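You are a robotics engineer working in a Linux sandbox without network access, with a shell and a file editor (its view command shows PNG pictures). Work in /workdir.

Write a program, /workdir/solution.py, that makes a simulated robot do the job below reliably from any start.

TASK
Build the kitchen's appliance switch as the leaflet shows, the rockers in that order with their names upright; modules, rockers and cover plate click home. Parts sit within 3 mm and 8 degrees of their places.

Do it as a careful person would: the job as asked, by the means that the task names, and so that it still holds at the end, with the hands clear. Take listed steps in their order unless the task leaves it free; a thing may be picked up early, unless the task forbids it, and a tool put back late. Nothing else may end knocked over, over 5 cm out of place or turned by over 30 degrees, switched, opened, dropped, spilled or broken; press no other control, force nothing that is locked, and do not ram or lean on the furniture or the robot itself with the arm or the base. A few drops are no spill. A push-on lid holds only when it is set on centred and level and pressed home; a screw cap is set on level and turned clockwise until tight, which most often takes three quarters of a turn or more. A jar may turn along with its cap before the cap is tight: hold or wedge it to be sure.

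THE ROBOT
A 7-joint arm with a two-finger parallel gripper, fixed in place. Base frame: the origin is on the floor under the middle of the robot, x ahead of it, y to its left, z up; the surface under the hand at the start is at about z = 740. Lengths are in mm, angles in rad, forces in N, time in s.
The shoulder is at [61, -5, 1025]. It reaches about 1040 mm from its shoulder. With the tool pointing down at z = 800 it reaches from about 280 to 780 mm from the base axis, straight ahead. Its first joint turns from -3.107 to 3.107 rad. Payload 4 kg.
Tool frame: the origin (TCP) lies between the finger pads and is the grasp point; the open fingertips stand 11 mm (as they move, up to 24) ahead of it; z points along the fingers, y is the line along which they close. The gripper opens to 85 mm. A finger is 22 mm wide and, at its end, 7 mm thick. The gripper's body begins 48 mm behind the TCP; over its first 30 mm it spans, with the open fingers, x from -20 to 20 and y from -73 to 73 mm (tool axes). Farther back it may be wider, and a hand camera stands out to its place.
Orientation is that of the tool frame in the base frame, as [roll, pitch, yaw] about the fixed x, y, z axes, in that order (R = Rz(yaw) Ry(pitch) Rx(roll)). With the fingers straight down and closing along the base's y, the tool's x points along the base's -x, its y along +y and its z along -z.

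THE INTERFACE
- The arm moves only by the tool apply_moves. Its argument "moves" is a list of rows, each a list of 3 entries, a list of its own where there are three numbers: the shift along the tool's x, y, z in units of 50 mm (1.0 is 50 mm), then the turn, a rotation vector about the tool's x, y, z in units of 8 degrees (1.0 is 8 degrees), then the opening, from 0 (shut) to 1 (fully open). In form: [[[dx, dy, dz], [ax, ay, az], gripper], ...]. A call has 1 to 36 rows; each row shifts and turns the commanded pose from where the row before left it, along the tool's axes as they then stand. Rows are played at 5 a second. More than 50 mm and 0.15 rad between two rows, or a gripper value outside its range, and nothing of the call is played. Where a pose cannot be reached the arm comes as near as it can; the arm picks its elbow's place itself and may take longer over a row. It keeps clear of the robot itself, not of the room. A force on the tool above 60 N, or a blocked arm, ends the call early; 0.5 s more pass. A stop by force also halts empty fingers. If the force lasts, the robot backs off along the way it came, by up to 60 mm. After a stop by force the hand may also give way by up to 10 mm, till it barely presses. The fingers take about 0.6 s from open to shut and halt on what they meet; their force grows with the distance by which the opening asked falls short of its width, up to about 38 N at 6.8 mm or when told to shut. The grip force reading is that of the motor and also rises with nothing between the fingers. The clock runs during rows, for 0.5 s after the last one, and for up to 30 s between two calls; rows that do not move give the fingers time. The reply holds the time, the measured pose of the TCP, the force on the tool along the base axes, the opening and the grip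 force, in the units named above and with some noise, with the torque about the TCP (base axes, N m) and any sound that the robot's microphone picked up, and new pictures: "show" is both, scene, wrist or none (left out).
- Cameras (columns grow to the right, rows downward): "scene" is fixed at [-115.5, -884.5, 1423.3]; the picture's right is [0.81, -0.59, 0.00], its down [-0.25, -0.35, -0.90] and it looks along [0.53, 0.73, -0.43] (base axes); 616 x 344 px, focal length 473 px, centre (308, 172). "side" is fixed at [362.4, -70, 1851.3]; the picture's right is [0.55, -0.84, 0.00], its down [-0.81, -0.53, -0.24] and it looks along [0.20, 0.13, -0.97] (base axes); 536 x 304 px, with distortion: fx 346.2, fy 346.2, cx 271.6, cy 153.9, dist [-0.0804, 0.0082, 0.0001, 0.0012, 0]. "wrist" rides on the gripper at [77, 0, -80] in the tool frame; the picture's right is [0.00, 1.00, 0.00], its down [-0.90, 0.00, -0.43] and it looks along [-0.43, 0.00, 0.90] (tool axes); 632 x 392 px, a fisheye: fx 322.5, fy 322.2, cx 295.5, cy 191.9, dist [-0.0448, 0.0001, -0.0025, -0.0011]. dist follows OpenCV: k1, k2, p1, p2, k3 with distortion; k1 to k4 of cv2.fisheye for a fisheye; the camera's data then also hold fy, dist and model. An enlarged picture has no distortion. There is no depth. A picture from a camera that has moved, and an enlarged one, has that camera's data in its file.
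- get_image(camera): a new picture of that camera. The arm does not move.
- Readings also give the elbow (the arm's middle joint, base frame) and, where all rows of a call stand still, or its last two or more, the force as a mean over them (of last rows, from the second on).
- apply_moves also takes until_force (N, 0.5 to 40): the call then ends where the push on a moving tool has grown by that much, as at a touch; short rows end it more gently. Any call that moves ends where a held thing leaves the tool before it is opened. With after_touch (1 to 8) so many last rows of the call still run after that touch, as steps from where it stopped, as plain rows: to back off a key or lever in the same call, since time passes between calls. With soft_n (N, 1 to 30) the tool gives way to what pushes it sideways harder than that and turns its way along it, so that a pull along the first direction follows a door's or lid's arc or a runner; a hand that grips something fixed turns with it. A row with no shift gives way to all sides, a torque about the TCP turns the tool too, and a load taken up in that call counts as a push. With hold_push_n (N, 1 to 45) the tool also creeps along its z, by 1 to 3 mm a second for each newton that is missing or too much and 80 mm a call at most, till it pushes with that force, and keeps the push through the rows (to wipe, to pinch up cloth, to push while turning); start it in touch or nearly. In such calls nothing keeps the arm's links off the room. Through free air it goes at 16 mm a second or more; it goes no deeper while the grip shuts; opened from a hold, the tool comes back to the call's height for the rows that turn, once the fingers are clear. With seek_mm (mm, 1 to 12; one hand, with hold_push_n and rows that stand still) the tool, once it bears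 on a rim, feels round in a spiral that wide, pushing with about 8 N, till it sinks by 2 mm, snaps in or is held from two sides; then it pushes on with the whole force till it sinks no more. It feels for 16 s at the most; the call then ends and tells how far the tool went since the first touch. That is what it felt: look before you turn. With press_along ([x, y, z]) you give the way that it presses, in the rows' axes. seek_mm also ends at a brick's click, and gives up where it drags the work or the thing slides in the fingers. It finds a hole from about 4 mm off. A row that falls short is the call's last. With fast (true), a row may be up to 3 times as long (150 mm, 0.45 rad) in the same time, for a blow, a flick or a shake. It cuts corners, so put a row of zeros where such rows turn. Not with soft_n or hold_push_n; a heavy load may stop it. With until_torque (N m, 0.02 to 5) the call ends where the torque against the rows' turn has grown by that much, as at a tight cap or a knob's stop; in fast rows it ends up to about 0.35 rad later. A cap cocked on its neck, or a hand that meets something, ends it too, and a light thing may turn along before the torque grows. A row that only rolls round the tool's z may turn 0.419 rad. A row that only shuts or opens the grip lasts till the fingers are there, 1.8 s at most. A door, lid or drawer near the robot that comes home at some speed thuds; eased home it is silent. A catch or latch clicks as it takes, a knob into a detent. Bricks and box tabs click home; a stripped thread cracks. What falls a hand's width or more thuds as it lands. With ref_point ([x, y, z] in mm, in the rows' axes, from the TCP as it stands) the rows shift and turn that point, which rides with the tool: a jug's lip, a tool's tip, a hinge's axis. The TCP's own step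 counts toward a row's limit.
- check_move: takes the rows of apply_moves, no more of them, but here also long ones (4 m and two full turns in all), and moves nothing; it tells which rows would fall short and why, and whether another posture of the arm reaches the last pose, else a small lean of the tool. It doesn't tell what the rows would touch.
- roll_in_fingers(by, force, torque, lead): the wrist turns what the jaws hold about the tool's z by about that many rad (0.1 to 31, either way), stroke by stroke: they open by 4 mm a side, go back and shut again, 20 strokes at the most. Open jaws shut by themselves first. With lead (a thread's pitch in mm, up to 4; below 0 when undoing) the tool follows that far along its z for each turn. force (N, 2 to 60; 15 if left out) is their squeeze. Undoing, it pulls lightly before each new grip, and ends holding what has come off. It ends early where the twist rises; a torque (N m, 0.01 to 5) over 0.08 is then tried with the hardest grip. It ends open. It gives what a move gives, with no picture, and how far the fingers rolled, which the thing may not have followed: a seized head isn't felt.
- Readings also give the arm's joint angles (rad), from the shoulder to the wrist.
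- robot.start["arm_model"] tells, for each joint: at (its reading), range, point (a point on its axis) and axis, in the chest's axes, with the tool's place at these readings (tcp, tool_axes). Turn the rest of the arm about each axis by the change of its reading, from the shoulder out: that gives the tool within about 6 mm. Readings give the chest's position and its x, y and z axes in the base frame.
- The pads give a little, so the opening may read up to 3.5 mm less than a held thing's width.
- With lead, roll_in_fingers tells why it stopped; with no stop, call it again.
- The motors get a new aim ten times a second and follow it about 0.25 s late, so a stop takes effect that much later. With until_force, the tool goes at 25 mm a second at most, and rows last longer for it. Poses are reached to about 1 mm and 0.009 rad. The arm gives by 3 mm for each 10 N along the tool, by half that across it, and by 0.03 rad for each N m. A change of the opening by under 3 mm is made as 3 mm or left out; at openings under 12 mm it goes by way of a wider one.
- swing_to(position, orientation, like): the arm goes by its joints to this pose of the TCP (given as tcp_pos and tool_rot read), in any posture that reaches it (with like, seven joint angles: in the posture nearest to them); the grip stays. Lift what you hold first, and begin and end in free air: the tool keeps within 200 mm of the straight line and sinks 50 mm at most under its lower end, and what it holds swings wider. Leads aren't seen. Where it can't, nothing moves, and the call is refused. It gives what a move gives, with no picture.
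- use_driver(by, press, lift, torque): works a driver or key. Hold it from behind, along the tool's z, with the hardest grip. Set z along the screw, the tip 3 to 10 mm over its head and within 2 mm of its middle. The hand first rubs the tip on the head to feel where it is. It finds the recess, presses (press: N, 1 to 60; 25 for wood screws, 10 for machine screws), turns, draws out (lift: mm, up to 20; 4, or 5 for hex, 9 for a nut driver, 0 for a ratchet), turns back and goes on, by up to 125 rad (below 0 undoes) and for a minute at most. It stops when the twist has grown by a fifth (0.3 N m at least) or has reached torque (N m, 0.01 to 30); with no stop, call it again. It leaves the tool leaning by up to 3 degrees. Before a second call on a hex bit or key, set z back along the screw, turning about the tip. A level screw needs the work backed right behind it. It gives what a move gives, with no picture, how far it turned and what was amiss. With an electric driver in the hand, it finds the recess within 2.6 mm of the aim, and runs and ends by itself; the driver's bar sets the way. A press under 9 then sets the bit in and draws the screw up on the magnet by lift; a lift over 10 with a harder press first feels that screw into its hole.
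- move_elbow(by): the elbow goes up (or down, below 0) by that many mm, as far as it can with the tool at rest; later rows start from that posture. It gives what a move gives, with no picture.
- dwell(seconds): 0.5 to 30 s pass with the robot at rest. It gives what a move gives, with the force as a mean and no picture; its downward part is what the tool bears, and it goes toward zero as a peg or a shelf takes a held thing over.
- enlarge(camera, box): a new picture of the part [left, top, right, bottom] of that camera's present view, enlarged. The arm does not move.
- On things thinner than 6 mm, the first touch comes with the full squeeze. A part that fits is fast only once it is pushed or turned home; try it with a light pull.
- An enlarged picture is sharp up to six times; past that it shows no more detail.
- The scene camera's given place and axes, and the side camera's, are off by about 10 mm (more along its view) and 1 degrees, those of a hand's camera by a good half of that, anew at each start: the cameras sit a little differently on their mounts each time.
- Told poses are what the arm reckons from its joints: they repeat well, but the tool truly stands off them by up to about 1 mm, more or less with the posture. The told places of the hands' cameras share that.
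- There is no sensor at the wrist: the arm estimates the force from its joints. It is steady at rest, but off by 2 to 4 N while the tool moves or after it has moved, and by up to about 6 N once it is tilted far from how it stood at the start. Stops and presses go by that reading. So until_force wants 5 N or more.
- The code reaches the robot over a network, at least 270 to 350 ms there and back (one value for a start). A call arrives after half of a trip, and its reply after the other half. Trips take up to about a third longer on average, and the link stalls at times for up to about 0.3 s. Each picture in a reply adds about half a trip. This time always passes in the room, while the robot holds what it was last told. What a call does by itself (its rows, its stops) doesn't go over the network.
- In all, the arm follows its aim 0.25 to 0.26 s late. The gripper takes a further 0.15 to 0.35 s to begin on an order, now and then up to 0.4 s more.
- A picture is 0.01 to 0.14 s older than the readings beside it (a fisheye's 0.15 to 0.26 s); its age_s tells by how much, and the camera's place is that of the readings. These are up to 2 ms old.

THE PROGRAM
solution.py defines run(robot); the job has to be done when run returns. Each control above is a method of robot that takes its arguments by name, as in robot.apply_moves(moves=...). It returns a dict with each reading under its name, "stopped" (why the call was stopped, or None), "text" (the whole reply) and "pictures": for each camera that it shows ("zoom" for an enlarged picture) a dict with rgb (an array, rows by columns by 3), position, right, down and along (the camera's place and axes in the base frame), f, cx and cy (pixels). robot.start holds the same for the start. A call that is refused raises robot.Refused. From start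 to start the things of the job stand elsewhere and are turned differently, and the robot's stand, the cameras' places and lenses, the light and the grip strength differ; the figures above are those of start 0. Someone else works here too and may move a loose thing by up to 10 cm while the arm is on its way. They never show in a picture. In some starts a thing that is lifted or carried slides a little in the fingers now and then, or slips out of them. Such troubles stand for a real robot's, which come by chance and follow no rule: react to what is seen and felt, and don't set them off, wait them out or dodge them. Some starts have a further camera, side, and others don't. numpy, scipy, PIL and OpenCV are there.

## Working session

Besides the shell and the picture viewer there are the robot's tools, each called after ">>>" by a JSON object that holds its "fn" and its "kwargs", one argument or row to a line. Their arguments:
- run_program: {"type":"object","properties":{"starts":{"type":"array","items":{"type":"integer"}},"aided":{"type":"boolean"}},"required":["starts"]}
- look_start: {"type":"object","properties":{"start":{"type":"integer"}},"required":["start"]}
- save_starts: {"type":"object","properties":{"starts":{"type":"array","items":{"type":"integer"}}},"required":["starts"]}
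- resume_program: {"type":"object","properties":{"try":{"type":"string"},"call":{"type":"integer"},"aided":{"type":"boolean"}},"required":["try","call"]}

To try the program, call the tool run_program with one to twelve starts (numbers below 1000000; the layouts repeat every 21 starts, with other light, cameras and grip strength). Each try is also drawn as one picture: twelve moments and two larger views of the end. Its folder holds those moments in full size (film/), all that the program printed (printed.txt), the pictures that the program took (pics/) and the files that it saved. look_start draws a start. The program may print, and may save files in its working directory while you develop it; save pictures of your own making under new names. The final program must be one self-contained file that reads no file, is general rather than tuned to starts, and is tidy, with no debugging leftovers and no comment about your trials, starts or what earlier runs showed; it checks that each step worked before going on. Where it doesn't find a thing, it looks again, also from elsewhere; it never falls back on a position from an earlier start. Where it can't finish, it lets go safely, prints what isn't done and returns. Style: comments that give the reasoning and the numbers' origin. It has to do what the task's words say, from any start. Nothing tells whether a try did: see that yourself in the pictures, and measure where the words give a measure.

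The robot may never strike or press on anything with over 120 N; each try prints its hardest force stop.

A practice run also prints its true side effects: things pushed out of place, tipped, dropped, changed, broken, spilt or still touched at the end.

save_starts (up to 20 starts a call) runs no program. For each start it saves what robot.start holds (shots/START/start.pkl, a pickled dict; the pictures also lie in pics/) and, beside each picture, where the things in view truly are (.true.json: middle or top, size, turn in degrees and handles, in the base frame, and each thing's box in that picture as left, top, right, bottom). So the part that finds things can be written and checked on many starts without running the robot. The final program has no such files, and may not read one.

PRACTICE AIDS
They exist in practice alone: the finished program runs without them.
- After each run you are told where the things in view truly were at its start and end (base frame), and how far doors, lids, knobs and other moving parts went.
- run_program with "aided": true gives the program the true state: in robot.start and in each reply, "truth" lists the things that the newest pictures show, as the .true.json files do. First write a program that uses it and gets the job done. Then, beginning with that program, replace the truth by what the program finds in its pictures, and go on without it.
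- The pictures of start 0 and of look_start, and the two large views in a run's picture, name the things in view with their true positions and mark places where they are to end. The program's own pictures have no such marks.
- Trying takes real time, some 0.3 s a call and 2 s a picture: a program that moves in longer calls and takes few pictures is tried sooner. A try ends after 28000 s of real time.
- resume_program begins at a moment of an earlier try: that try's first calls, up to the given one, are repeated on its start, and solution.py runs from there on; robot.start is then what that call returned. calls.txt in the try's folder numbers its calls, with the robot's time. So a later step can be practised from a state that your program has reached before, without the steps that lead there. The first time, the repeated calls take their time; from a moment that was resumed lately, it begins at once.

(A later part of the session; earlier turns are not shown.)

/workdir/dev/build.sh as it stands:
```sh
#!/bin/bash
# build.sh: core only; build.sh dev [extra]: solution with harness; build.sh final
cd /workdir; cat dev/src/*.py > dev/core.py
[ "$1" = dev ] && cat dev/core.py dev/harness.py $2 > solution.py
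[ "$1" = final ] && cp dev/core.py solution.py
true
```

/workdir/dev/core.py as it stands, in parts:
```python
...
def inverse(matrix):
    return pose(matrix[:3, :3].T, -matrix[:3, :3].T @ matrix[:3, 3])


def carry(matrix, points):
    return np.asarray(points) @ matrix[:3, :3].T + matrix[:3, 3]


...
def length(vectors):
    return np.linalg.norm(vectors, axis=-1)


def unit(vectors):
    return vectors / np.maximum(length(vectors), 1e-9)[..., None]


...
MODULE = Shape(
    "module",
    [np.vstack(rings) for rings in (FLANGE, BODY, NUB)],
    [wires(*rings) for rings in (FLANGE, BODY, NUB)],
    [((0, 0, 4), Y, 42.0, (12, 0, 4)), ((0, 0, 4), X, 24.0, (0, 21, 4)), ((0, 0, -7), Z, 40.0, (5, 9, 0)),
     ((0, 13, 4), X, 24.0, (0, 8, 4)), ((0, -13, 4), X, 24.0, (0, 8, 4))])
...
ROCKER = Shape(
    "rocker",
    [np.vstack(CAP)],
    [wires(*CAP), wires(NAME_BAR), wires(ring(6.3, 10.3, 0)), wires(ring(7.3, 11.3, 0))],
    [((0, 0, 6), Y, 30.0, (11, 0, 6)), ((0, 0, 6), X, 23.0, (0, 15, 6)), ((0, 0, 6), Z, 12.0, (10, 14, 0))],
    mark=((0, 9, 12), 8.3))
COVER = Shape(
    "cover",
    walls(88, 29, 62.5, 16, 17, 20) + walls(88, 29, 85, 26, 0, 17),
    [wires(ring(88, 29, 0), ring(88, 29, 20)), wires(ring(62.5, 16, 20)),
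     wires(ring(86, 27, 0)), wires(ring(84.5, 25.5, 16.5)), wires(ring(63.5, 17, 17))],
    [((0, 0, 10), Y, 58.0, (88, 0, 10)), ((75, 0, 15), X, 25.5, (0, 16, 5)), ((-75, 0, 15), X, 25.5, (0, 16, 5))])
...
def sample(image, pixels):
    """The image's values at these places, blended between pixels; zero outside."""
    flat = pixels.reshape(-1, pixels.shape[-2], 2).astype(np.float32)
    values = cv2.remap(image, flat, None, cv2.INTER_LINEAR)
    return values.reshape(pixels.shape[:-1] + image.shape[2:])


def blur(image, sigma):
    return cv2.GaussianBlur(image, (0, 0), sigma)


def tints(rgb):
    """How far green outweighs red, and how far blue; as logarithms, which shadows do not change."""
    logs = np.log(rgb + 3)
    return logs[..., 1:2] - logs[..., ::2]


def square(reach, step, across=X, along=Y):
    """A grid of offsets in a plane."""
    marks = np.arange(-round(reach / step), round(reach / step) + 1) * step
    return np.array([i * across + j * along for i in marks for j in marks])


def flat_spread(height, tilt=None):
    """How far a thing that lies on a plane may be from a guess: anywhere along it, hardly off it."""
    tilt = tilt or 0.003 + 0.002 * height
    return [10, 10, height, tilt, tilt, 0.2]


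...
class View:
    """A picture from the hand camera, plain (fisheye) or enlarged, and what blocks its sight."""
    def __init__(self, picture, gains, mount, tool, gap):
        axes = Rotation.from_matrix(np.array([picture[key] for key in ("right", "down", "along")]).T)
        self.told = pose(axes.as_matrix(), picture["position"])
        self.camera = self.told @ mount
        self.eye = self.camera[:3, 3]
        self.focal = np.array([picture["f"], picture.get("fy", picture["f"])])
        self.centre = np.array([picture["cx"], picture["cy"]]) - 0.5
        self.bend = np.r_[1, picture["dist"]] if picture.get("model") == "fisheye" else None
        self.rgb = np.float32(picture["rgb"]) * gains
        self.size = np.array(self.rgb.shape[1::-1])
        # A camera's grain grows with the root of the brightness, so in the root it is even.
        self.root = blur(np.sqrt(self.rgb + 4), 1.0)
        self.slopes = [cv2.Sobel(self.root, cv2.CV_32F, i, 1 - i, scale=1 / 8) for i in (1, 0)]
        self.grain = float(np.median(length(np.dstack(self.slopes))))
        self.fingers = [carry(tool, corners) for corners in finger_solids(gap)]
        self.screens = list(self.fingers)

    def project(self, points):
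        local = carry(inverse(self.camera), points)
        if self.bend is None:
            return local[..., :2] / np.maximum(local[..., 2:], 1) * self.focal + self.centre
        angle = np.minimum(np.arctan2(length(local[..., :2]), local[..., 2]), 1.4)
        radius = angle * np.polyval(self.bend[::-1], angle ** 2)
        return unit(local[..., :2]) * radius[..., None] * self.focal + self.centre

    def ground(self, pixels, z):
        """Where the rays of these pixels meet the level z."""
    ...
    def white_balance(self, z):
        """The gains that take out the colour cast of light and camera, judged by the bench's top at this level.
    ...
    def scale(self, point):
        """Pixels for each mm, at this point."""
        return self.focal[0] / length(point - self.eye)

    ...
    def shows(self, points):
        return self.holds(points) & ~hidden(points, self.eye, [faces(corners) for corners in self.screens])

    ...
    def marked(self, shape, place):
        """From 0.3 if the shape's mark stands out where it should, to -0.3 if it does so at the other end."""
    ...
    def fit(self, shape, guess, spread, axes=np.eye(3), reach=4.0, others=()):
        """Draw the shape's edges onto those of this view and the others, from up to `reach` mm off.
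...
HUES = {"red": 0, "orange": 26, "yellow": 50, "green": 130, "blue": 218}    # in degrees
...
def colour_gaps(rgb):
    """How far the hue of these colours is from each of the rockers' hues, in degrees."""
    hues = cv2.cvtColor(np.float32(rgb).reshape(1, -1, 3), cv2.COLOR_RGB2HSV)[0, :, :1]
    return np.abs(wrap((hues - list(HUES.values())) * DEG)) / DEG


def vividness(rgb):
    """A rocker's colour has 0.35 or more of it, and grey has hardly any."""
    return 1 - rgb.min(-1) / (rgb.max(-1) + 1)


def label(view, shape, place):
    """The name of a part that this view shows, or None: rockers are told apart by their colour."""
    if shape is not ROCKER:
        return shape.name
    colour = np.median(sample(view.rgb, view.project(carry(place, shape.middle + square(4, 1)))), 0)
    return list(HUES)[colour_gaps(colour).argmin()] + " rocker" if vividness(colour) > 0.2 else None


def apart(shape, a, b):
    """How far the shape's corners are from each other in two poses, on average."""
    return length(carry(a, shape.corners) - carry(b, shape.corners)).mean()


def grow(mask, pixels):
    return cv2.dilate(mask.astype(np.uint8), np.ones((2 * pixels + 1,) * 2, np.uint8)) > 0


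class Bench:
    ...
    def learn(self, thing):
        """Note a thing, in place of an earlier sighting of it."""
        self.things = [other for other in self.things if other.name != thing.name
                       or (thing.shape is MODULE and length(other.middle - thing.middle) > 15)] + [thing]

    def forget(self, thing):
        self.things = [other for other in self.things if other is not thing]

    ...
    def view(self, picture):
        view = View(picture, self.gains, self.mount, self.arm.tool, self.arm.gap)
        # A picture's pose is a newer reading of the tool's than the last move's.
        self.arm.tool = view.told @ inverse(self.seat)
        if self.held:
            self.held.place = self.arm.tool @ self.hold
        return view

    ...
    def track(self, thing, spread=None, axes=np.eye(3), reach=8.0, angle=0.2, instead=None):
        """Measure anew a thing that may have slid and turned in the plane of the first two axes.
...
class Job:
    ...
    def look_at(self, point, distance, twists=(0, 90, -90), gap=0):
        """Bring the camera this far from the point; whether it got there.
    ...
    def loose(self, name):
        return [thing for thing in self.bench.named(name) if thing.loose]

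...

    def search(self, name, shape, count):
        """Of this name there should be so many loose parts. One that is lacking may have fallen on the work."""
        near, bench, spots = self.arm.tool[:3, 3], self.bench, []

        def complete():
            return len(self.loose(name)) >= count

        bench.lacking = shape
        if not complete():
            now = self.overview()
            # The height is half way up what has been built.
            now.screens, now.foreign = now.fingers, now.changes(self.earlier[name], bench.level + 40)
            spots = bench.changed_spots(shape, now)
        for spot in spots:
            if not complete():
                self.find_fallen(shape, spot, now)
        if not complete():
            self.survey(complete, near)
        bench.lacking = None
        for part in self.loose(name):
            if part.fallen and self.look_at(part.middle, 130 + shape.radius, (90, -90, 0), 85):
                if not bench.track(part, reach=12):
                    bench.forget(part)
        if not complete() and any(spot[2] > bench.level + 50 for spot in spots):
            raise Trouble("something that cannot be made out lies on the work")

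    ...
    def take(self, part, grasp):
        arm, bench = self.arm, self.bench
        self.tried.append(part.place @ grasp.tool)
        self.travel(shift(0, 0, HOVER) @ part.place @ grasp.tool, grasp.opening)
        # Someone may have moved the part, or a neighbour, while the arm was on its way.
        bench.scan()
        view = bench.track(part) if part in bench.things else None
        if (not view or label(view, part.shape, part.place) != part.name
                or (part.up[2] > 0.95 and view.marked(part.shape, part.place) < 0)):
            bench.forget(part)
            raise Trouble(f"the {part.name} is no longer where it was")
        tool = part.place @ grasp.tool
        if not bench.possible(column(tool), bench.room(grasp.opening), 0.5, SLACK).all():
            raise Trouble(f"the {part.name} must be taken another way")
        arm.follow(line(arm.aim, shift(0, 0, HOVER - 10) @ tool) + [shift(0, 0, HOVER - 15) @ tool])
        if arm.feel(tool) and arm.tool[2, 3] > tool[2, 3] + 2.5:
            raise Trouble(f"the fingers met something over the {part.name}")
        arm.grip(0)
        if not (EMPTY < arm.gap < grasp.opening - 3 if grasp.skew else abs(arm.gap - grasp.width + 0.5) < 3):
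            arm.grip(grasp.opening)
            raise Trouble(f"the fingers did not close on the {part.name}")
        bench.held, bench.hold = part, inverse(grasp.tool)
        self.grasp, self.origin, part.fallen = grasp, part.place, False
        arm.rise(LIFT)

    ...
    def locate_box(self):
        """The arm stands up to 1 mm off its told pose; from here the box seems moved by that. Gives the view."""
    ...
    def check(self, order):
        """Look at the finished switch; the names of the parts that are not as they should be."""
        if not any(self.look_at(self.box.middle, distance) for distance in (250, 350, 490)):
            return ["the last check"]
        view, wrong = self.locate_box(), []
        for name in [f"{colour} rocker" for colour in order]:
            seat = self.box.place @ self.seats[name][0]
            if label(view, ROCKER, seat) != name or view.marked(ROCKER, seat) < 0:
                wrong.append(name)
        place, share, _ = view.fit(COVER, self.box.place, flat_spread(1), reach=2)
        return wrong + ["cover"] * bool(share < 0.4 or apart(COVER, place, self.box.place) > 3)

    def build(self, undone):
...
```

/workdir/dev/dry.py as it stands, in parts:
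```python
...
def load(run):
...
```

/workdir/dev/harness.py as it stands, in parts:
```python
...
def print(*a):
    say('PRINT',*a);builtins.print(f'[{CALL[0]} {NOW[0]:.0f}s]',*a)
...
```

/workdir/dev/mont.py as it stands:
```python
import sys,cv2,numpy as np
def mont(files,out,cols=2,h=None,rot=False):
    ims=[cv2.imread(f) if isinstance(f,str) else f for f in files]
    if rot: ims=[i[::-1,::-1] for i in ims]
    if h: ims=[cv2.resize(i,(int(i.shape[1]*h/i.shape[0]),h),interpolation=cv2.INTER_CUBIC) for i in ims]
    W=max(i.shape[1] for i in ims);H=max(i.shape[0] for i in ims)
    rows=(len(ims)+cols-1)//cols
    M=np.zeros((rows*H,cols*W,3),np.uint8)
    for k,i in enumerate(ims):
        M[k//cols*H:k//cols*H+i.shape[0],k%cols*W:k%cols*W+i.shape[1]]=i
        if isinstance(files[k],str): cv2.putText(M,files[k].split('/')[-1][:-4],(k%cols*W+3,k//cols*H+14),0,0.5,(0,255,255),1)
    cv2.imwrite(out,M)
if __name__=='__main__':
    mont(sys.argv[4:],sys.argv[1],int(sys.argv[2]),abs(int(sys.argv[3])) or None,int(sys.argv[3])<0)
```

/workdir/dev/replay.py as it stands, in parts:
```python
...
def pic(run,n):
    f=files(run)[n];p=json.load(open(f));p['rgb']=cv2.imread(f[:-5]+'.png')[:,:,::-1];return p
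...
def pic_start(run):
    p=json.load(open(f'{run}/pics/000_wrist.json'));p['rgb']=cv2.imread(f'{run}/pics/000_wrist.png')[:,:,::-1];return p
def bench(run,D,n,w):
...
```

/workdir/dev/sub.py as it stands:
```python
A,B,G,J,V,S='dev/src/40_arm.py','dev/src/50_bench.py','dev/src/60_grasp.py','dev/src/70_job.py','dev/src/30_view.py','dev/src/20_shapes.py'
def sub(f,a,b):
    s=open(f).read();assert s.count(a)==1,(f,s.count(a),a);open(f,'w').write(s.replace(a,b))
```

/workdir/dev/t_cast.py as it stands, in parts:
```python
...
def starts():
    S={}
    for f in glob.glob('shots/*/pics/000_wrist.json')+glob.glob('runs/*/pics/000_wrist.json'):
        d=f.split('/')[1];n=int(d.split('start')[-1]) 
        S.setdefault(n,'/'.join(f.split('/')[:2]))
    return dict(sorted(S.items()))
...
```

View /workdir/dev/a.png

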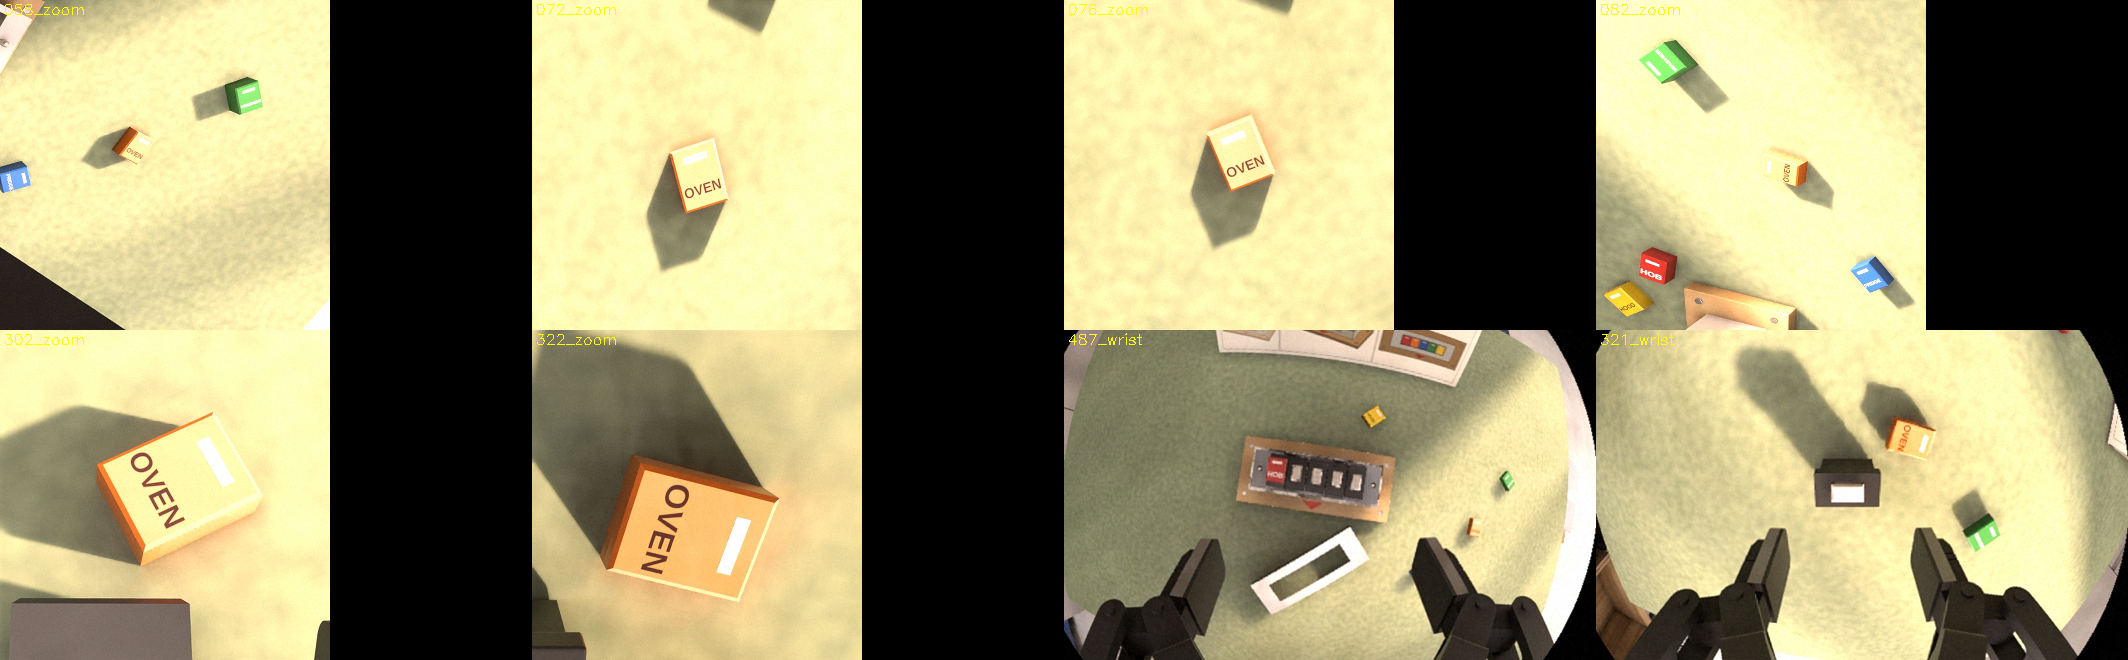

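```bash
cd /workdir; cat > dev/t_hue.py <<'E'
import sys;sys.path.insert(0,'dev')
from replay import *
rows=[];HALF=np.array([11.5,15,6])
runs=[r for r in sorted(glob.glob('runs/0[234][0-9]_*')) if r>='runs/022']
for run in runs[int(sys.argv[1])::2]:
    try: D=pickle.load(open(run+'/log.pkl','rb'))
    except Exception: continue
    b=None
    for e in D['log']:
        if e[0]=='recognise' and e[5] and e[5][0]=='rocker': place,kind,name=e[5][2],'rec',e[5][1]
        elif e[0]=='track' and e[3]=='rocker' and e[6] is not None and e[2]['held'] is None: place,kind,name=e[6],'track',e[2]['things'][e[2]['index'][0]][1]
        else: continue
        if '376' in run and length(place[:2,3]-[560,-204])<10: name='orange rocker'
        w=dict(e[2],built=[],things=[],held=None)
        try:
            b=b or bench(run,D,e[1],w);b.mount=w['mount'];b.arm.tool=w['tool'];b.arm.gap=w['gap'];p=pic(run,e[1]);v=b.view(p)
        except Exception as x: continue
        F=[]
        for n in (Z,-Z,X,-X,Y,-Y):
            a,c=[u for u in (X,Y,Z) if u@n==0]
            pts=carry(place,ROCKER.middle+n*HALF+square(3,1,a,c))
            cos=unit(v.eye-pts.mean(0))@place[:3,:3]@n
            F.append(np.r_[cos,v.shows(pts).mean(),np.median(sample(v.rgb,v.project(pts)),0)])
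        rows.append((run[5:],e[1],kind,name,v.scale(place[:3,3]),b.gains,np.array(F)))
pickle.dump(rows,open(f'dev/hues{sys.argv[1]}.pkl','wb'))
E
export OMP_NUM_THREADS=1; (timeout 560 python dev/t_hue.py 0 & timeout 560 python dev/t_hue.py 1; wait); cat > dev/t_hue2.py <<'E'
import sys;sys.path.insert(0,'dev')
from core import *
import pickle
R=pickle.load(open('dev/hues0.pkl','rb'))+pickle.load(open('dev/hues1.pkl','rb'))
def hue(c): return (cv2.cvtColor(np.float32(c).reshape(1,-1,3),cv2.COLOR_RGB2HSV)[0,:,0]+60)%360-60
np.set_printoptions(suppress=True,linewidth=160)
if __name__=='__main__':
 for c in HUES:
  for nm,idx in(('top',[0]),('side',[2,3,4,5])):
    A=np.array([np.r_[r[6][i],(r[6][i,2:]/r[5]).max()] for r in R if r[3]==c+' rocker' for i in idx if r[6][i,0]>.25 and r[6][i,1]>.9 and r[6][i,0]*r[4]>.5])
    ok=A[:,5]<250
    print(c,nm,len(A),'clipped',(~ok).sum(),'hue',np.percentile(hue(A[ok,2:5]),[0,1,50,99,100]).round(),'viv',np.percentile(vividness(A[ok,2:5]),[0,1,50]).round(2),'clipped hue',np.percentile(hue(A[~ok,2:5]),[0,50,100]).round() if (~ok).any() else '')
E
python dev/t_hue2.py
```

```text
red top 240 clipped 1 hue [-0.  1.  4. 11. 12.] viv [0.5  0.51 0.69] clipped hue [3. 3. 3.]
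red side 227 clipped 0 hue [ 1.  1.  9. 16. 20.] viv [0.23 0.52 0.75] clipped hue 
orange top 286 clipped 65 hue [20. 21. 24. 29. 29.] viv [0.58 0.61 0.78] clipped hue [ 23.  89. 106.]
orange side 302 clipped 9 hue [ 7. 22. 27. 29. 30.] viv [0.55 0.65 0.81] clipped hue [64. 81. 88.]
yellow top 266 clipped 25 hue [41. 43. 47. 51. 52.] viv [0.52 0.55 0.74] clipped hue [48. 54. 64.]
yellow side 242 clipped 1 hue [28. 37. 49. 58. 78.] viv [0.21 0.6  0.82] clipped hue [53. 53. 53.]
green top 267 clipped 4 hue [107. 108. 122. 127. 128.] viv [0.27 0.3  0.49] clipped hue [122. 123. 123.]
green side 298 clipped 0 hue [ 99. 103. 114. 126. 132.] viv [0.32 0.39 0.53] clipped hue 
blue top 278 clipped 0 hue [210. 214. 220. 223. 224.] viv [0.41 0.44 0.63] clipped hue 
blue side 265 clipped 0 hue [-28.   6. 216. 222. 295.] viv [0.29 0.31 0.6 ] clipped hue 
```

```bash
cd /workdir; python - <<'E'
import sys; sys.path.insert(0,'dev')
from sub import *
sub(B,'''    """The name of a part that this view shows, or None: rockers are told apart by their colour."""
    if shape is not ROCKER:
        return shape.name
    colour = np.median(sample(view.rgb, view.project(carry(place, shape.middle + square(4, 1)))), 0)
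    return list(HUES)[colour_gaps(colour).argmin()] + " rocker" if vividness(colour) > 0.2 else None
''','''    """The name of a part that this view shows, or None: rockers are told apart by their colour.

    Sunlight can overexpose a face, so that orange looks yellow. If it does so to all in sight, this is just a "rocker".
    """
    if shape is not ROCKER:
        return shape.name
    half = np.ptp(shape.corners, axis=0) / 2
    sight = unit(carry(inverse(place), view.eye) - shape.middle)
    for axis in np.argsort(-np.abs(sight) / half):      # the face that looks largest comes first
        normal, across, along = np.roll(np.eye(3), -axis, 0)
        points = carry(place, shape.middle + np.sign(sight) * normal * half + square(3, 1, across, along))
        colour = np.median(sample(view.rgb, view.project(points)), 0)
        if abs(sight[axis]) > 0.25 and view.shows(points).mean() > 0.8 and (colour / view.gains).max() < 250:
            return list(HUES)[colour_gaps(colour).argmin()] + " rocker" if vividness(colour) > 0.2 else None
    return shape.name
''')
sub(V,'''        self.rgb = np.float32(picture["rgb"]) * gains
''','''        self.rgb, self.gains = np.float32(picture["rgb"]) * gains, gains
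''')
sub(B,'''        self.things = [other for other in self.things if other.name != thing.name
                       or (thing.shape is MODULE and length(other.middle - thing.middle) > 15)] + [thing]
''','''        several = thing.name in ("module", "rocker")
        self.things = [other for other in self.things if other.name != thing.name
                       or (several and length(other.middle - thing.middle) > 15)] + [thing]
''')
sub(J,'''    def search(self, name, shape, count):
''','''    def tell_colours(self):
        """Name the rockers that were overexposed: of two opposite sides, one is in the shade."""
        for part in self.loose("rocker"):
            views = (self.bench.track(part) for twist in (90, -90) if self.look_at(part.middle, 160, (twist,), 85))
            names = (label(view, ROCKER, part.place) for view in views if view)
            part.name = next((name for name in names if name != "rocker"), None)
            self.bench.forget(part)
            if part.name:
                self.bench.learn(part)

    def search(self, name, shape, count):
''')
sub(J,'''        def complete():
            return len(self.loose(name)) >= count
''','''        def complete():
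            self.tell_colours()
            return len(self.loose(name)) >= count
''')
sub(J,'''label(view, part.shape, part.place) != part.name
''','''label(view, part.shape, part.place) not in (part.name, part.shape.name)
''')
sub(J,'''        view, wrong = self.locate_box(), []
        for name in [f"{colour} rocker" for colour in order]:
            seat = self.box.place @ self.seats[name][0]
            if label(view, ROCKER, seat) != name or view.marked(ROCKER, seat) < 0:
                wrong.append(name)
        place, share, _ = view.fit(COVER, self.box.place, flat_spread(1), reach=2)
        return wrong + ["cover"] * bool(share < 0.4 or apart(COVER, place, self.box.place) > 3)
''','''        view = self.locate_box()
        place, share, _ = view.fit(COVER, self.box.place, flat_spread(1), reach=2)
        wrong = ["cover"] if share < 0.4 or apart(COVER, place, self.box.place) > 3 else []
        view.screens += self.box.solids
        for name in [f"{colour} rocker" for colour in order]:
            seat = self.box.place @ self.seats[name][0]
            if label(view, ROCKER, seat) not in (name, "rocker") or view.marked(ROCKER, seat) < 0:
                wrong.append(name)
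        return wrong
''')
E
dev/build.sh; cat > dev/t_label.py <<'E'
import sys;sys.path.insert(0,'dev')
from replay import *
import collections
C=collections.Counter()
runs=[r for r in sorted(glob.glob('runs/0[234][0-9]_*')) if r>='runs/025']
for run in runs[int(sys.argv[1])::2]:
    try: D=pickle.load(open(run+'/log.pkl','rb'))
    except Exception: continue
    b=None
    for e in D['log']:
        if e[0]=='recognise' and e[5] and e[5][0]=='rocker': place,kind,name=e[5][2],'rec',e[5][1]
        elif e[0]=='track' and e[3]=='rocker' and e[6] is not None and e[2]['held'] is None: place,kind,name=e[6],'track',e[2]['things'][e[2]['index'][0]][1]
        else: continue
        if '376' in run and length(place[:2,3]-[560,-204])<10: name='orange rocker'
        w=dict(e[2],built=[],things=[],held=None)
        try:
            b=b or bench(run,D,e[1],w);b.mount=w['mount'];b.arm.tool=w['tool'];b.arm.gap=w['gap'];p=pic(run,e[1]);v=b.view(p)
        except Exception as x: continue
        l=label(v,ROCKER,place);C[kind,'ok' if l==name else l]+=1
        if l not in(name,'rocker'): print(run,e[1],kind,name,l,place[2,:3].round(2))
print(C)
E
export OMP_NUM_THREADS=1; (timeout 560 python dev/t_label.py 0 & timeout 560 python dev/t_label.py 1; wait)
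```

```text
Counter({('track', 'ok'): 302, ('rec', 'ok'): 235})
runs/041_start376 846 rec yellow rocker orange rocker [-0.38  0.66 -0.65]
runs/041_start376 887 rec yellow rocker orange rocker [-0.31  0.7  -0.65]
runs/041_start376 956 rec yellow rocker orange rocker [-0.4   0.66 -0.63]
Counter({('rec', 'ok'): 377, ('track', 'ok'): 316, ('rec', 'rocker'): 5, ('rec', 'orange rocker'): 3})
```

```bash
cd /workdir; dev/build.sh dev; python - <<'E'
import sys;sys.path.insert(0,'dev')
from t_cast import *
S=starts();d=[]
for n,run in S.items():
    p=pic_start(run);v=View(p,1,np.eye(4),np.eye(4),85);g=v.white_balance(740);v=View(p,g,np.eye(4),np.eye(4),85)
    raw=blur(np.float32(p['rgb']),3);t=tints(raw);m=(t[...,1]>.15)&(t[...,0]>-.2)&(length(v.ground(v.pixels,740)[...,:2]-v.eye[:2])<600)&(raw.min(-1)>20)
    m=ndimage.binary_erosion(m,iterations=6)
    if m.sum()>100: a=np.percentile(raw[m][:,:2].max(1),[5,98]);d.append((int(a[1]),int(a[0]),n))
print(sorted(d)[::-1][:16])
mont([S[n]+'/pics/000_wrist.png' for _,_,n in sorted(d)[::-1][:12]],'dev/a.png',4,250)
E
```

```text
[(254, 152, 18), (254, 134, 376), (228, 104, 189), (216, 82, 313), (208, 118, 130), (206, 63, 127), (200, 156, 257), (198, 144, 241), (197, 103, 126), (197, 96, 146), (193, 90, 172), (190, 61, 190), (188, 129, 27), (187, 114, 388), (186, 138, 171), (184, 106, 213)]
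```

View /workdir/dev/a.png

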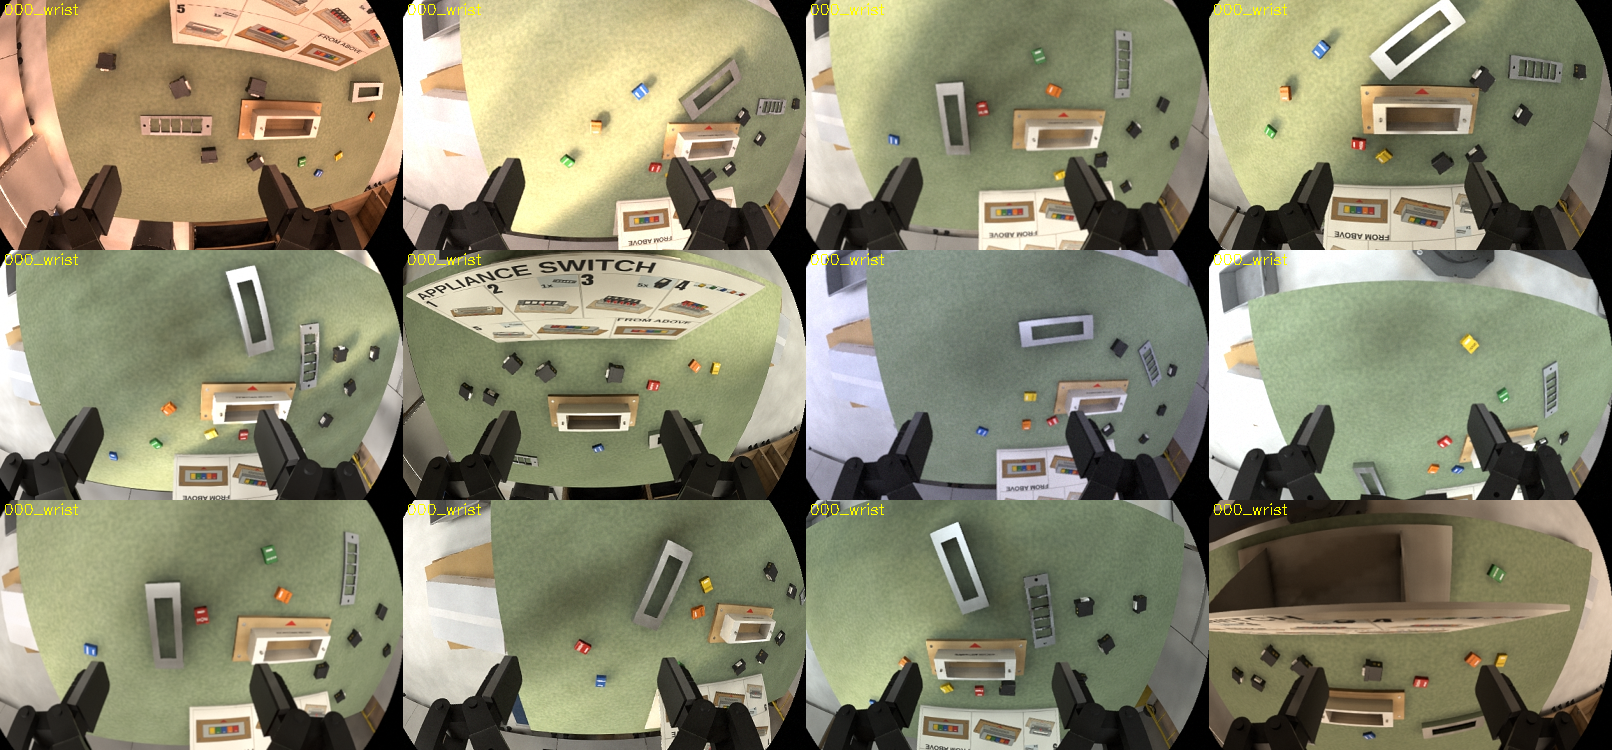

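```bash
cd /workdir && ls dev dev/src && wc -l dev/src/*.py && awk 'length>120' dev/src/*.py && dev/build.sh dev && wc -l solution.py
```

```text
dev:
a.png
b.png
build.sh
cast.npy
core.py
dims.pkl
dims.py
dims2.py
drops.py
dry.py
exp0.py
exp1.py
handov.py
harness.py
hues0.pkl
hues1.pkl
ikstudy.py
log.py
marks.pkl
mc.py
mc_new.txt
mc_old.txt
meas.py
mont.py
ov.py
ov_scene_0.png
ov_scene_12.png
ov_side_0.png
ov_side_12.png
ov_wrist_0.png
ov_wrist_12.png
pads.py
replay.py
res.py
show.py
src
src_026
src_031
src_036
sub.py
sweep_exp.py
t_217.py
t_254.py
t_257.py
t_back.py
t_back2.py
t_back3.py
t_cast.py
t_fall.py
t_fall2.py
t_fg.py
t_gone.py
t_hand.py
t_height.py
t_hue.py
t_hue2.py
t_label.py
t_leaf.py
t_lean.py
t_loop.py
t_mark.py
t_mark2.py
t_mask.py
t_multi.py
t_one.py
t_reach.py
t_rec.py
t_sat.py
t_side.py
t_slip.py
t_slipstat.py
t_tilt.py
t_track.py
t_track2.py
t_track3.py
t_white.py
t_white2.py
tracks_010_start0.pkl
tracks_010_start1.pkl
v6.py
why.py
worlds.pkl
worlds.py
x_drop.py
x_drop2.py
x_flip.py
x_lift.py
x_open.py
x_survey.py

dev/src:
10_base.py
20_shapes.py
30_view.py
40_arm.py
50_bench.py
60_grasp.py
70_job.py
   97 dev/src/10_base.py
  184 dev/src/20_shapes.py
  294 dev/src/30_view.py
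  283 dev/src/40_arm.py
  350 dev/src/50_bench.py
  109 dev/src/60_grasp.py
  608 dev/src/70_job.py
 1925 total
2007 solution.py
```

>>> {"fn": "run_program", "kwargs": {
  "starts": [376,313,130,189,127,126]
}}

```text
start 376: the program ran to its end; ended at 937 s after 500 calls; force stops 0; side effects: none; picture: runs/042_start376/film.png
truly, at the start (base frame, mm): grid frame middle [496.0, 348.0, 744.0], turned -87.0 degrees; switch module middle [476.0, 511.0, 752.0], turned -170.0 degrees; switch module middle [531.0, 199.0, 752.0], turned 55.0 degrees; switch module middle [605.0, 318.0, 752.0], turned 64.0 degrees; switch module middle [725.0, 137.0, 752.0], turned -135.0 degrees; switch module middle [708.0, 216.0, 752.0], turned 45.0 degrees; red hob rocker middle [678.0, -48.0, 746.0], turned 171.0 degrees; orange oven rocker middle [560.0, -204.0, 746.0], turned -93.0 degrees; blue fridge rocker middle [476.0, -111.0, 746.0], turned -137.0 degrees; green washer rocker middle [653.0, -273.0, 746.0], turned -43.0 degrees; yellow hood rocker middle [709.0, 6.0, 746.0], turned -138.0 degrees; steel cover plate middle [458.0, 69.0, 750.0], turned -50.0 degrees
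truly, at the end (base frame, mm): grid frame middle [600.0, 80.0, 796.0], turned -90.0 degrees; switch module middle [600.0, 30.0, 794.0], turned 90.0 degrees; switch module middle [600.0, 55.0, 794.0], turned 90.0 degrees; switch module middle [600.0, 105.0, 794.0], turned -90.0 degrees; switch module middle [600.0, 80.0, 794.0], turned -90.0 degrees; switch module middle [600.0, 130.0, 794.0], turned -90.0 degrees; red hob rocker middle [600.0, 130.0, 815.0], turned -90.0 degrees; orange oven rocker middle [600.0, 105.0, 815.0], turned -90.0 degrees; blue fridge rocker middle [600.0, 80.0, 815.0], turned -90.0 degrees; green washer rocker middle [600.0, 55.0, 815.0], turned -90.0 degrees; yellow hood rocker middle [600.0, 30.0, 815.0], turned -90.0 degrees; steel cover plate middle [600.0, 80.0, 802.0], turned -90.0 degrees; appliance switch leaflet middle [896.0, 70.0, 873.0], turned -90.0 degrees
[500 936s] The switch is built.
calls 500 t 936.3 cpu 111

start 313: the program ran to its end; ended at 948 s after 512 calls; force stops 0; side effects: none; picture: runs/042_start313/film.png
truly, at the start (base frame, mm): grid frame middle [496.0, 348.0, 744.0], turned -87.0 degrees; switch module middle [476.0, 511.0, 752.0], turned -170.0 degrees; switch module middle [531.0, 199.0, 752.0], turned 55.0 degrees; switch module middle [605.0, 318.0, 752.0], turned 64.0 degrees; switch module middle [725.0, 137.0, 752.0], turned -135.0 degrees; switch module middle [708.0, 216.0, 752.0], turned 45.0 degrees; red hob rocker middle [678.0, -48.0, 746.0], turned 171.0 degrees; orange oven rocker middle [560.0, -204.0, 746.0], turned -93.0 degrees; blue fridge rocker middle [476.0, -111.0, 746.0], turned -137.0 degrees; green washer rocker middle [653.0, -273.0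, 746.0], turned -43.0 degrees; yellow hood rocker middle [709.0, 6.0, 746.0], turned -138.0 degrees; steel cover plate middle [459.0, 69.0, 750.0], turned -50.0 degrees; appliance switch leaflet middle [896.0, 70.0, 873.0], turned -90.0 degrees
truly, at the end (base frame, mm): grid frame middle [600.0, 80.0, 796.0], turned -90.0 degrees; switch module middle [600.0, 30.0, 794.0], turned 90.0 degrees; switch module middle [600.0, 105.0, 794.0], turned 90.0 degrees; switch module middle [600.0, 130.0, 794.0], turned 90.0 degrees; switch module middle [600.0, 80.0, 794.0], turned -90.0 degrees; switch module middle [600.0, 55.0, 794.0], turned 90.0 degrees; red hob rocker middle [600.0, 130.0, 815.0], turned -90.0 degrees; orange oven rocker middle [600.0, 105.0, 815.0], turned -90.0 degrees; blue fridge rocker middle [600.0, 80.0, 815.0], turned -90.0 degrees; green washer rocker middle [600.0, 55.0, 815.0], turned -90.0 degrees; yellow hood rocker middle [600.0, 30.0, 815.0], turned -89.0 degrees; steel cover plate middle [600.0, 80.0, 802.0], turned -90.0 degrees; appliance switch leaflet middle [896.0, 70.0, 873.0], turned -90.0 degrees
[512 947s] The switch is built.
calls 512 t 947.4 cpu 125

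start 130: the program ran to its end; ended at 1114 s after 622 calls; force stops 0; side effects: none; picture: runs/042_start130/film.png
truly, at the start (base frame, mm): grid frame middle [536.0, 223.0, 744.0], turned 12.0 degrees; switch module middle [746.0, 156.0, 752.0], turned 172.0 degrees; switch module middle [518.0, 320.0, 752.0], turned 11.0 degrees; switch module middle [506.0, 488.0, 752.0], turned 103.0 degrees; switch module middle [731.0, 351.0, 752.0], turned 74.0 degrees; switch module middle [619.0, 406.0, 752.0], turned 130.0 degrees; red hob rocker middle [759.0, 82.0, 746.0], turned -88.0 degrees; orange oven rocker middle [670.0, -110.0, 746.0], turned -139.0 degrees; blue fridge rocker middle [863.0, -296.0, 746.0], turned 86.0 degrees; green washer rocker middle [791.0, -152.0, 746.0], turned -52.0 degrees; yellow hood rocker middle [751.0, -5.0, 746.0], turned -153.0 degrees; steel cover plate middle [440.0, 58.0, 750.0], turned 18.0 degrees
truly, at the end (base frame, mm): grid frame middle [650.0, 80.0, 796.0], turned -90.0 degrees; switch module middle [650.0, 130.0, 794.0], turned 90.0 degrees; switch module middle [650.0, 55.0, 794.0], turned -90.0 degrees; switch module middle [650.0, 30.0, 794.0], turned 90.0 degrees; switch module middle [650.0, 105.0, 794.0], turned 90.0 degrees; switch module middle [650.0, 80.0, 794.0], turned 90.0 degrees; red hob rocker middle [650.0, 130.0, 815.0], turned -89.0 degrees; orange oven rocker middle [650.0, 105.0, 815.0], turned -90.0 degrees; blue fridge rocker middle [650.0, 80.0, 815.0], turned -90.0 degrees; green washer rocker middle [650.0, 55.0, 815.0], turned -90.0 degrees; yellow hood rocker middle [650.0, 30.0, 815.0], turned -90.0 degrees; steel cover plate middle [650.0, 80.0,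 802.0], turned 90.0 degrees; appliance switch leaflet middle [938.0, 103.0, 873.0], turned -92.0 degrees
[519 935s] Trying again: the yellow rocker is no longer where it was.
[622 1113s] The switch is built.
calls 622 t 1113.0 cpu 135

start 189: the program ran to its end; ended at 975 s after 506 calls; force stops 0; side effects: none; picture: runs/042_start189/film.png
truly, at the start (base frame, mm): grid frame middle [480.0, 233.0, 744.0], turned -173.0 degrees; switch module middle [573.0, 418.0, 752.0], turned -108.0 degrees; switch module middle [878.0, 377.0, 752.0], turned -47.0 degrees; switch module middle [653.0, 314.0, 752.0], turned -33.0 degrees; switch module middle [748.0, 222.0, 752.0], turned -82.0 degrees; switch module middle [714.0, 569.0, 752.0], turned -51.0 degrees; red hob rocker middle [598.0, -104.0, 746.0], turned 101.0 degrees; orange oven rocker middle [555.0, 52.0, 746.0], turned 160.0 degrees; blue fridge rocker middle [681.0, -341.0, 746.0], turned -13.0 degrees; green washer rocker middle [480.0, 13.0, 746.0], turned 112.0 degrees; yellow hood rocker middle [795.0, 103.0, 746.0], turned -156.0 degrees; steel cover plate middle [623.0, -169.0, 750.0], turned 2.0 degrees
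truly, at the end (base frame, mm): grid frame middle [650.0, 80.0, 796.0], turned 90.0 degrees; switch module middle [650.0, 80.0, 794.0], turned 90.0 degrees; switch module middle [650.0, 55.0, 794.0], turned -90.0 degrees; switch module middle [650.0, 105.0, 794.0], turned -90.0 degrees; switch module middle [650.0, 130.0, 794.0], turned -90.0 degrees; switch module middle [650.0, 30.0, 794.0], turned -90.0 degrees; red hob rocker middle [650.0, 130.0, 815.0], turned -90.0 degrees; orange oven rocker middle [650.0, 105.0, 815.0], turned -90.0 degrees; blue fridge rocker middle [650.0, 80.0, 815.0], turned -90.0 degrees; green washer rocker middle [650.0, 55.0, 815.0], turned -90.0 degrees; yellow hood rocker middle [650.0, 30.0, 815.0], turned -90.0 degrees; steel cover plate middle [650.0, 80.0, 802.0], turned 90.0 degrees; appliance switch leaflet middle [942.0, 89.0, 873.0], turned -89.0 degrees
[506 974s] The switch is built.
calls 506 t 974.3 cpu 106

start 127: the program ran to its end; ended at 1002 s after 566 calls; force stops 0; side effects: none; picture: runs/042_start127/film.png
truly, at the start (base frame, mm): grid frame middle [819.0, -1.0, 744.0], turned -94.0 degrees; switch module middle [460.0, 76.0, 752.0], turned 40.0 degrees; switch module middle [544.0, -92.0, 752.0], turned -123.0 degrees; switch module middle [486.0, 318.0, 752.0], turned 81.0 degrees; switch module middle [558.0, -11.0, 752.0], turned -29.0 degrees; switch module middle [481.0, 158.0, 752.0], turned 36.0 degrees; red hob rocker middle [523.0, 419.0, 746.0], turned -10.0 degrees; orange oven rocker middle [468.0, 528.0, 746.0], turned -34.0 degrees; blue fridge rocker middle [742.0, 286.0, 746.0], turned -155.0 degrees; green washer rocker middle [285.0, 548.0, 746.0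], turned -25.0 degrees; yellow hood rocker middle [475.0, 599.0, 746.0], turned 86.0 degrees; steel cover plate middle [697.0, 525.0, 750.0], turned -80.0 degrees; appliance switch leaflet middle [308.0, 251.0, 873.0], turned 91.0 degrees
truly, at the end (base frame, mm): grid frame middle [600.0, 270.0, 796.0], turned -90.0 degrees; switch module middle [600.0, 245.0, 794.0], turned 90.0 degrees; switch module middle [600.0, 320.0, 794.0], turned -90.0 degrees; switch module middle [600.0, 220.0, 794.0], turned 90.0 degrees; switch module middle [600.0, 295.0, 794.0], turned -90.0 degrees; switch module middle [600.0, 270.0, 794.0], turned 90.0 degrees; red hob rocker middle [600.0, 220.0, 815.0], turned 90.0 degrees; orange oven rocker middle [600.0, 245.0, 815.0], turned 90.0 degrees; blue fridge rocker middle [600.0, 270.0, 815.0], turned 90.0 degrees; green washer rocker middle [600.0, 295.0, 815.0], turned 90.0 degrees; yellow hood rocker middle [600.0, 320.0, 815.0], turned 90.0 degrees; steel cover plate middle [600.0, 270.0, 802.0], turned -90.0 degrees; appliance switch leaflet middle [308.0, 251.0, 873.0], turned 91.0 degrees
[566 1001s] The switch is built.
calls 566 t 1001.1 cpu 121

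start 126: the program ran to its end; ended at 962 s after 520 calls; force stops 0; side effects: none; picture: runs/042_start126/film.png
truly, at the start (base frame, mm): grid frame middle [480.0, 233.0, 744.0], turned -173.0 degrees; switch module middle [573.0, 418.0, 752.0], turned -108.0 degrees; switch module middle [878.0, 377.0, 752.0], turned -47.0 degrees; switch module middle [653.0, 314.0, 752.0], turned -33.0 degrees; switch module middle [748.0, 222.0, 752.0], turned -82.0 degrees; switch module middle [714.0, 569.0, 752.0], turned -51.0 degrees; red hob rocker middle [598.0, -104.0, 746.0], turned 101.0 degrees; orange oven rocker middle [555.0, 52.0, 746.0], turned 160.0 degrees; blue fridge rocker middle [681.0, -341.0, 746.0], turned -13.0 degrees; green washer rocker middle [480.0, 13.0, 746.0], turned 112.0 degrees; yellow hood rocker middle [795.0, 103.0, 746.0], turned -156.0 degrees; steel cover plate middle [623.0, -169.0, 750.0], turned 2.0 degrees
truly, at the end (base frame, mm): grid frame middle [650.0, 80.0, 796.0], turned 90.0 degrees; switch module middle [650.0, 80.0, 794.0], turned -90.0 degrees; switch module middle [650.0, 55.0, 794.0], turned -90.0 degrees; switch module middle [650.0, 105.0, 794.0], turned -90.0 degrees; switch module middle [650.0, 130.0, 794.0], turned -90.0 degrees; switch module middle [650.0, 30.0, 794.0], turned -90.0 degrees; red hob rocker middle [650.0, 130.0, 815.0], turned -90.0 degrees; orange oven rocker middle [650.0, 105.0, 815.0], turned -90.0 degrees; blue fridge rocker middle [650.0, 80.0, 815.0], turned -90.0 degrees; green washer rocker middle [650.0, 55.0, 815.0], turned -90.0 degrees; yellow hood rocker middle [650.0, 30.0, 815.0], turned -90.0 degrees; steel cover plate middle [650.0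, 80.0, 802.0], turned 90.0 degrees; appliance switch leaflet middle [942.0, 89.0, 873.0], turned -89.0 degrees
[520 961s] The switch is built.
calls 520 t 961.1 cpu 113
```

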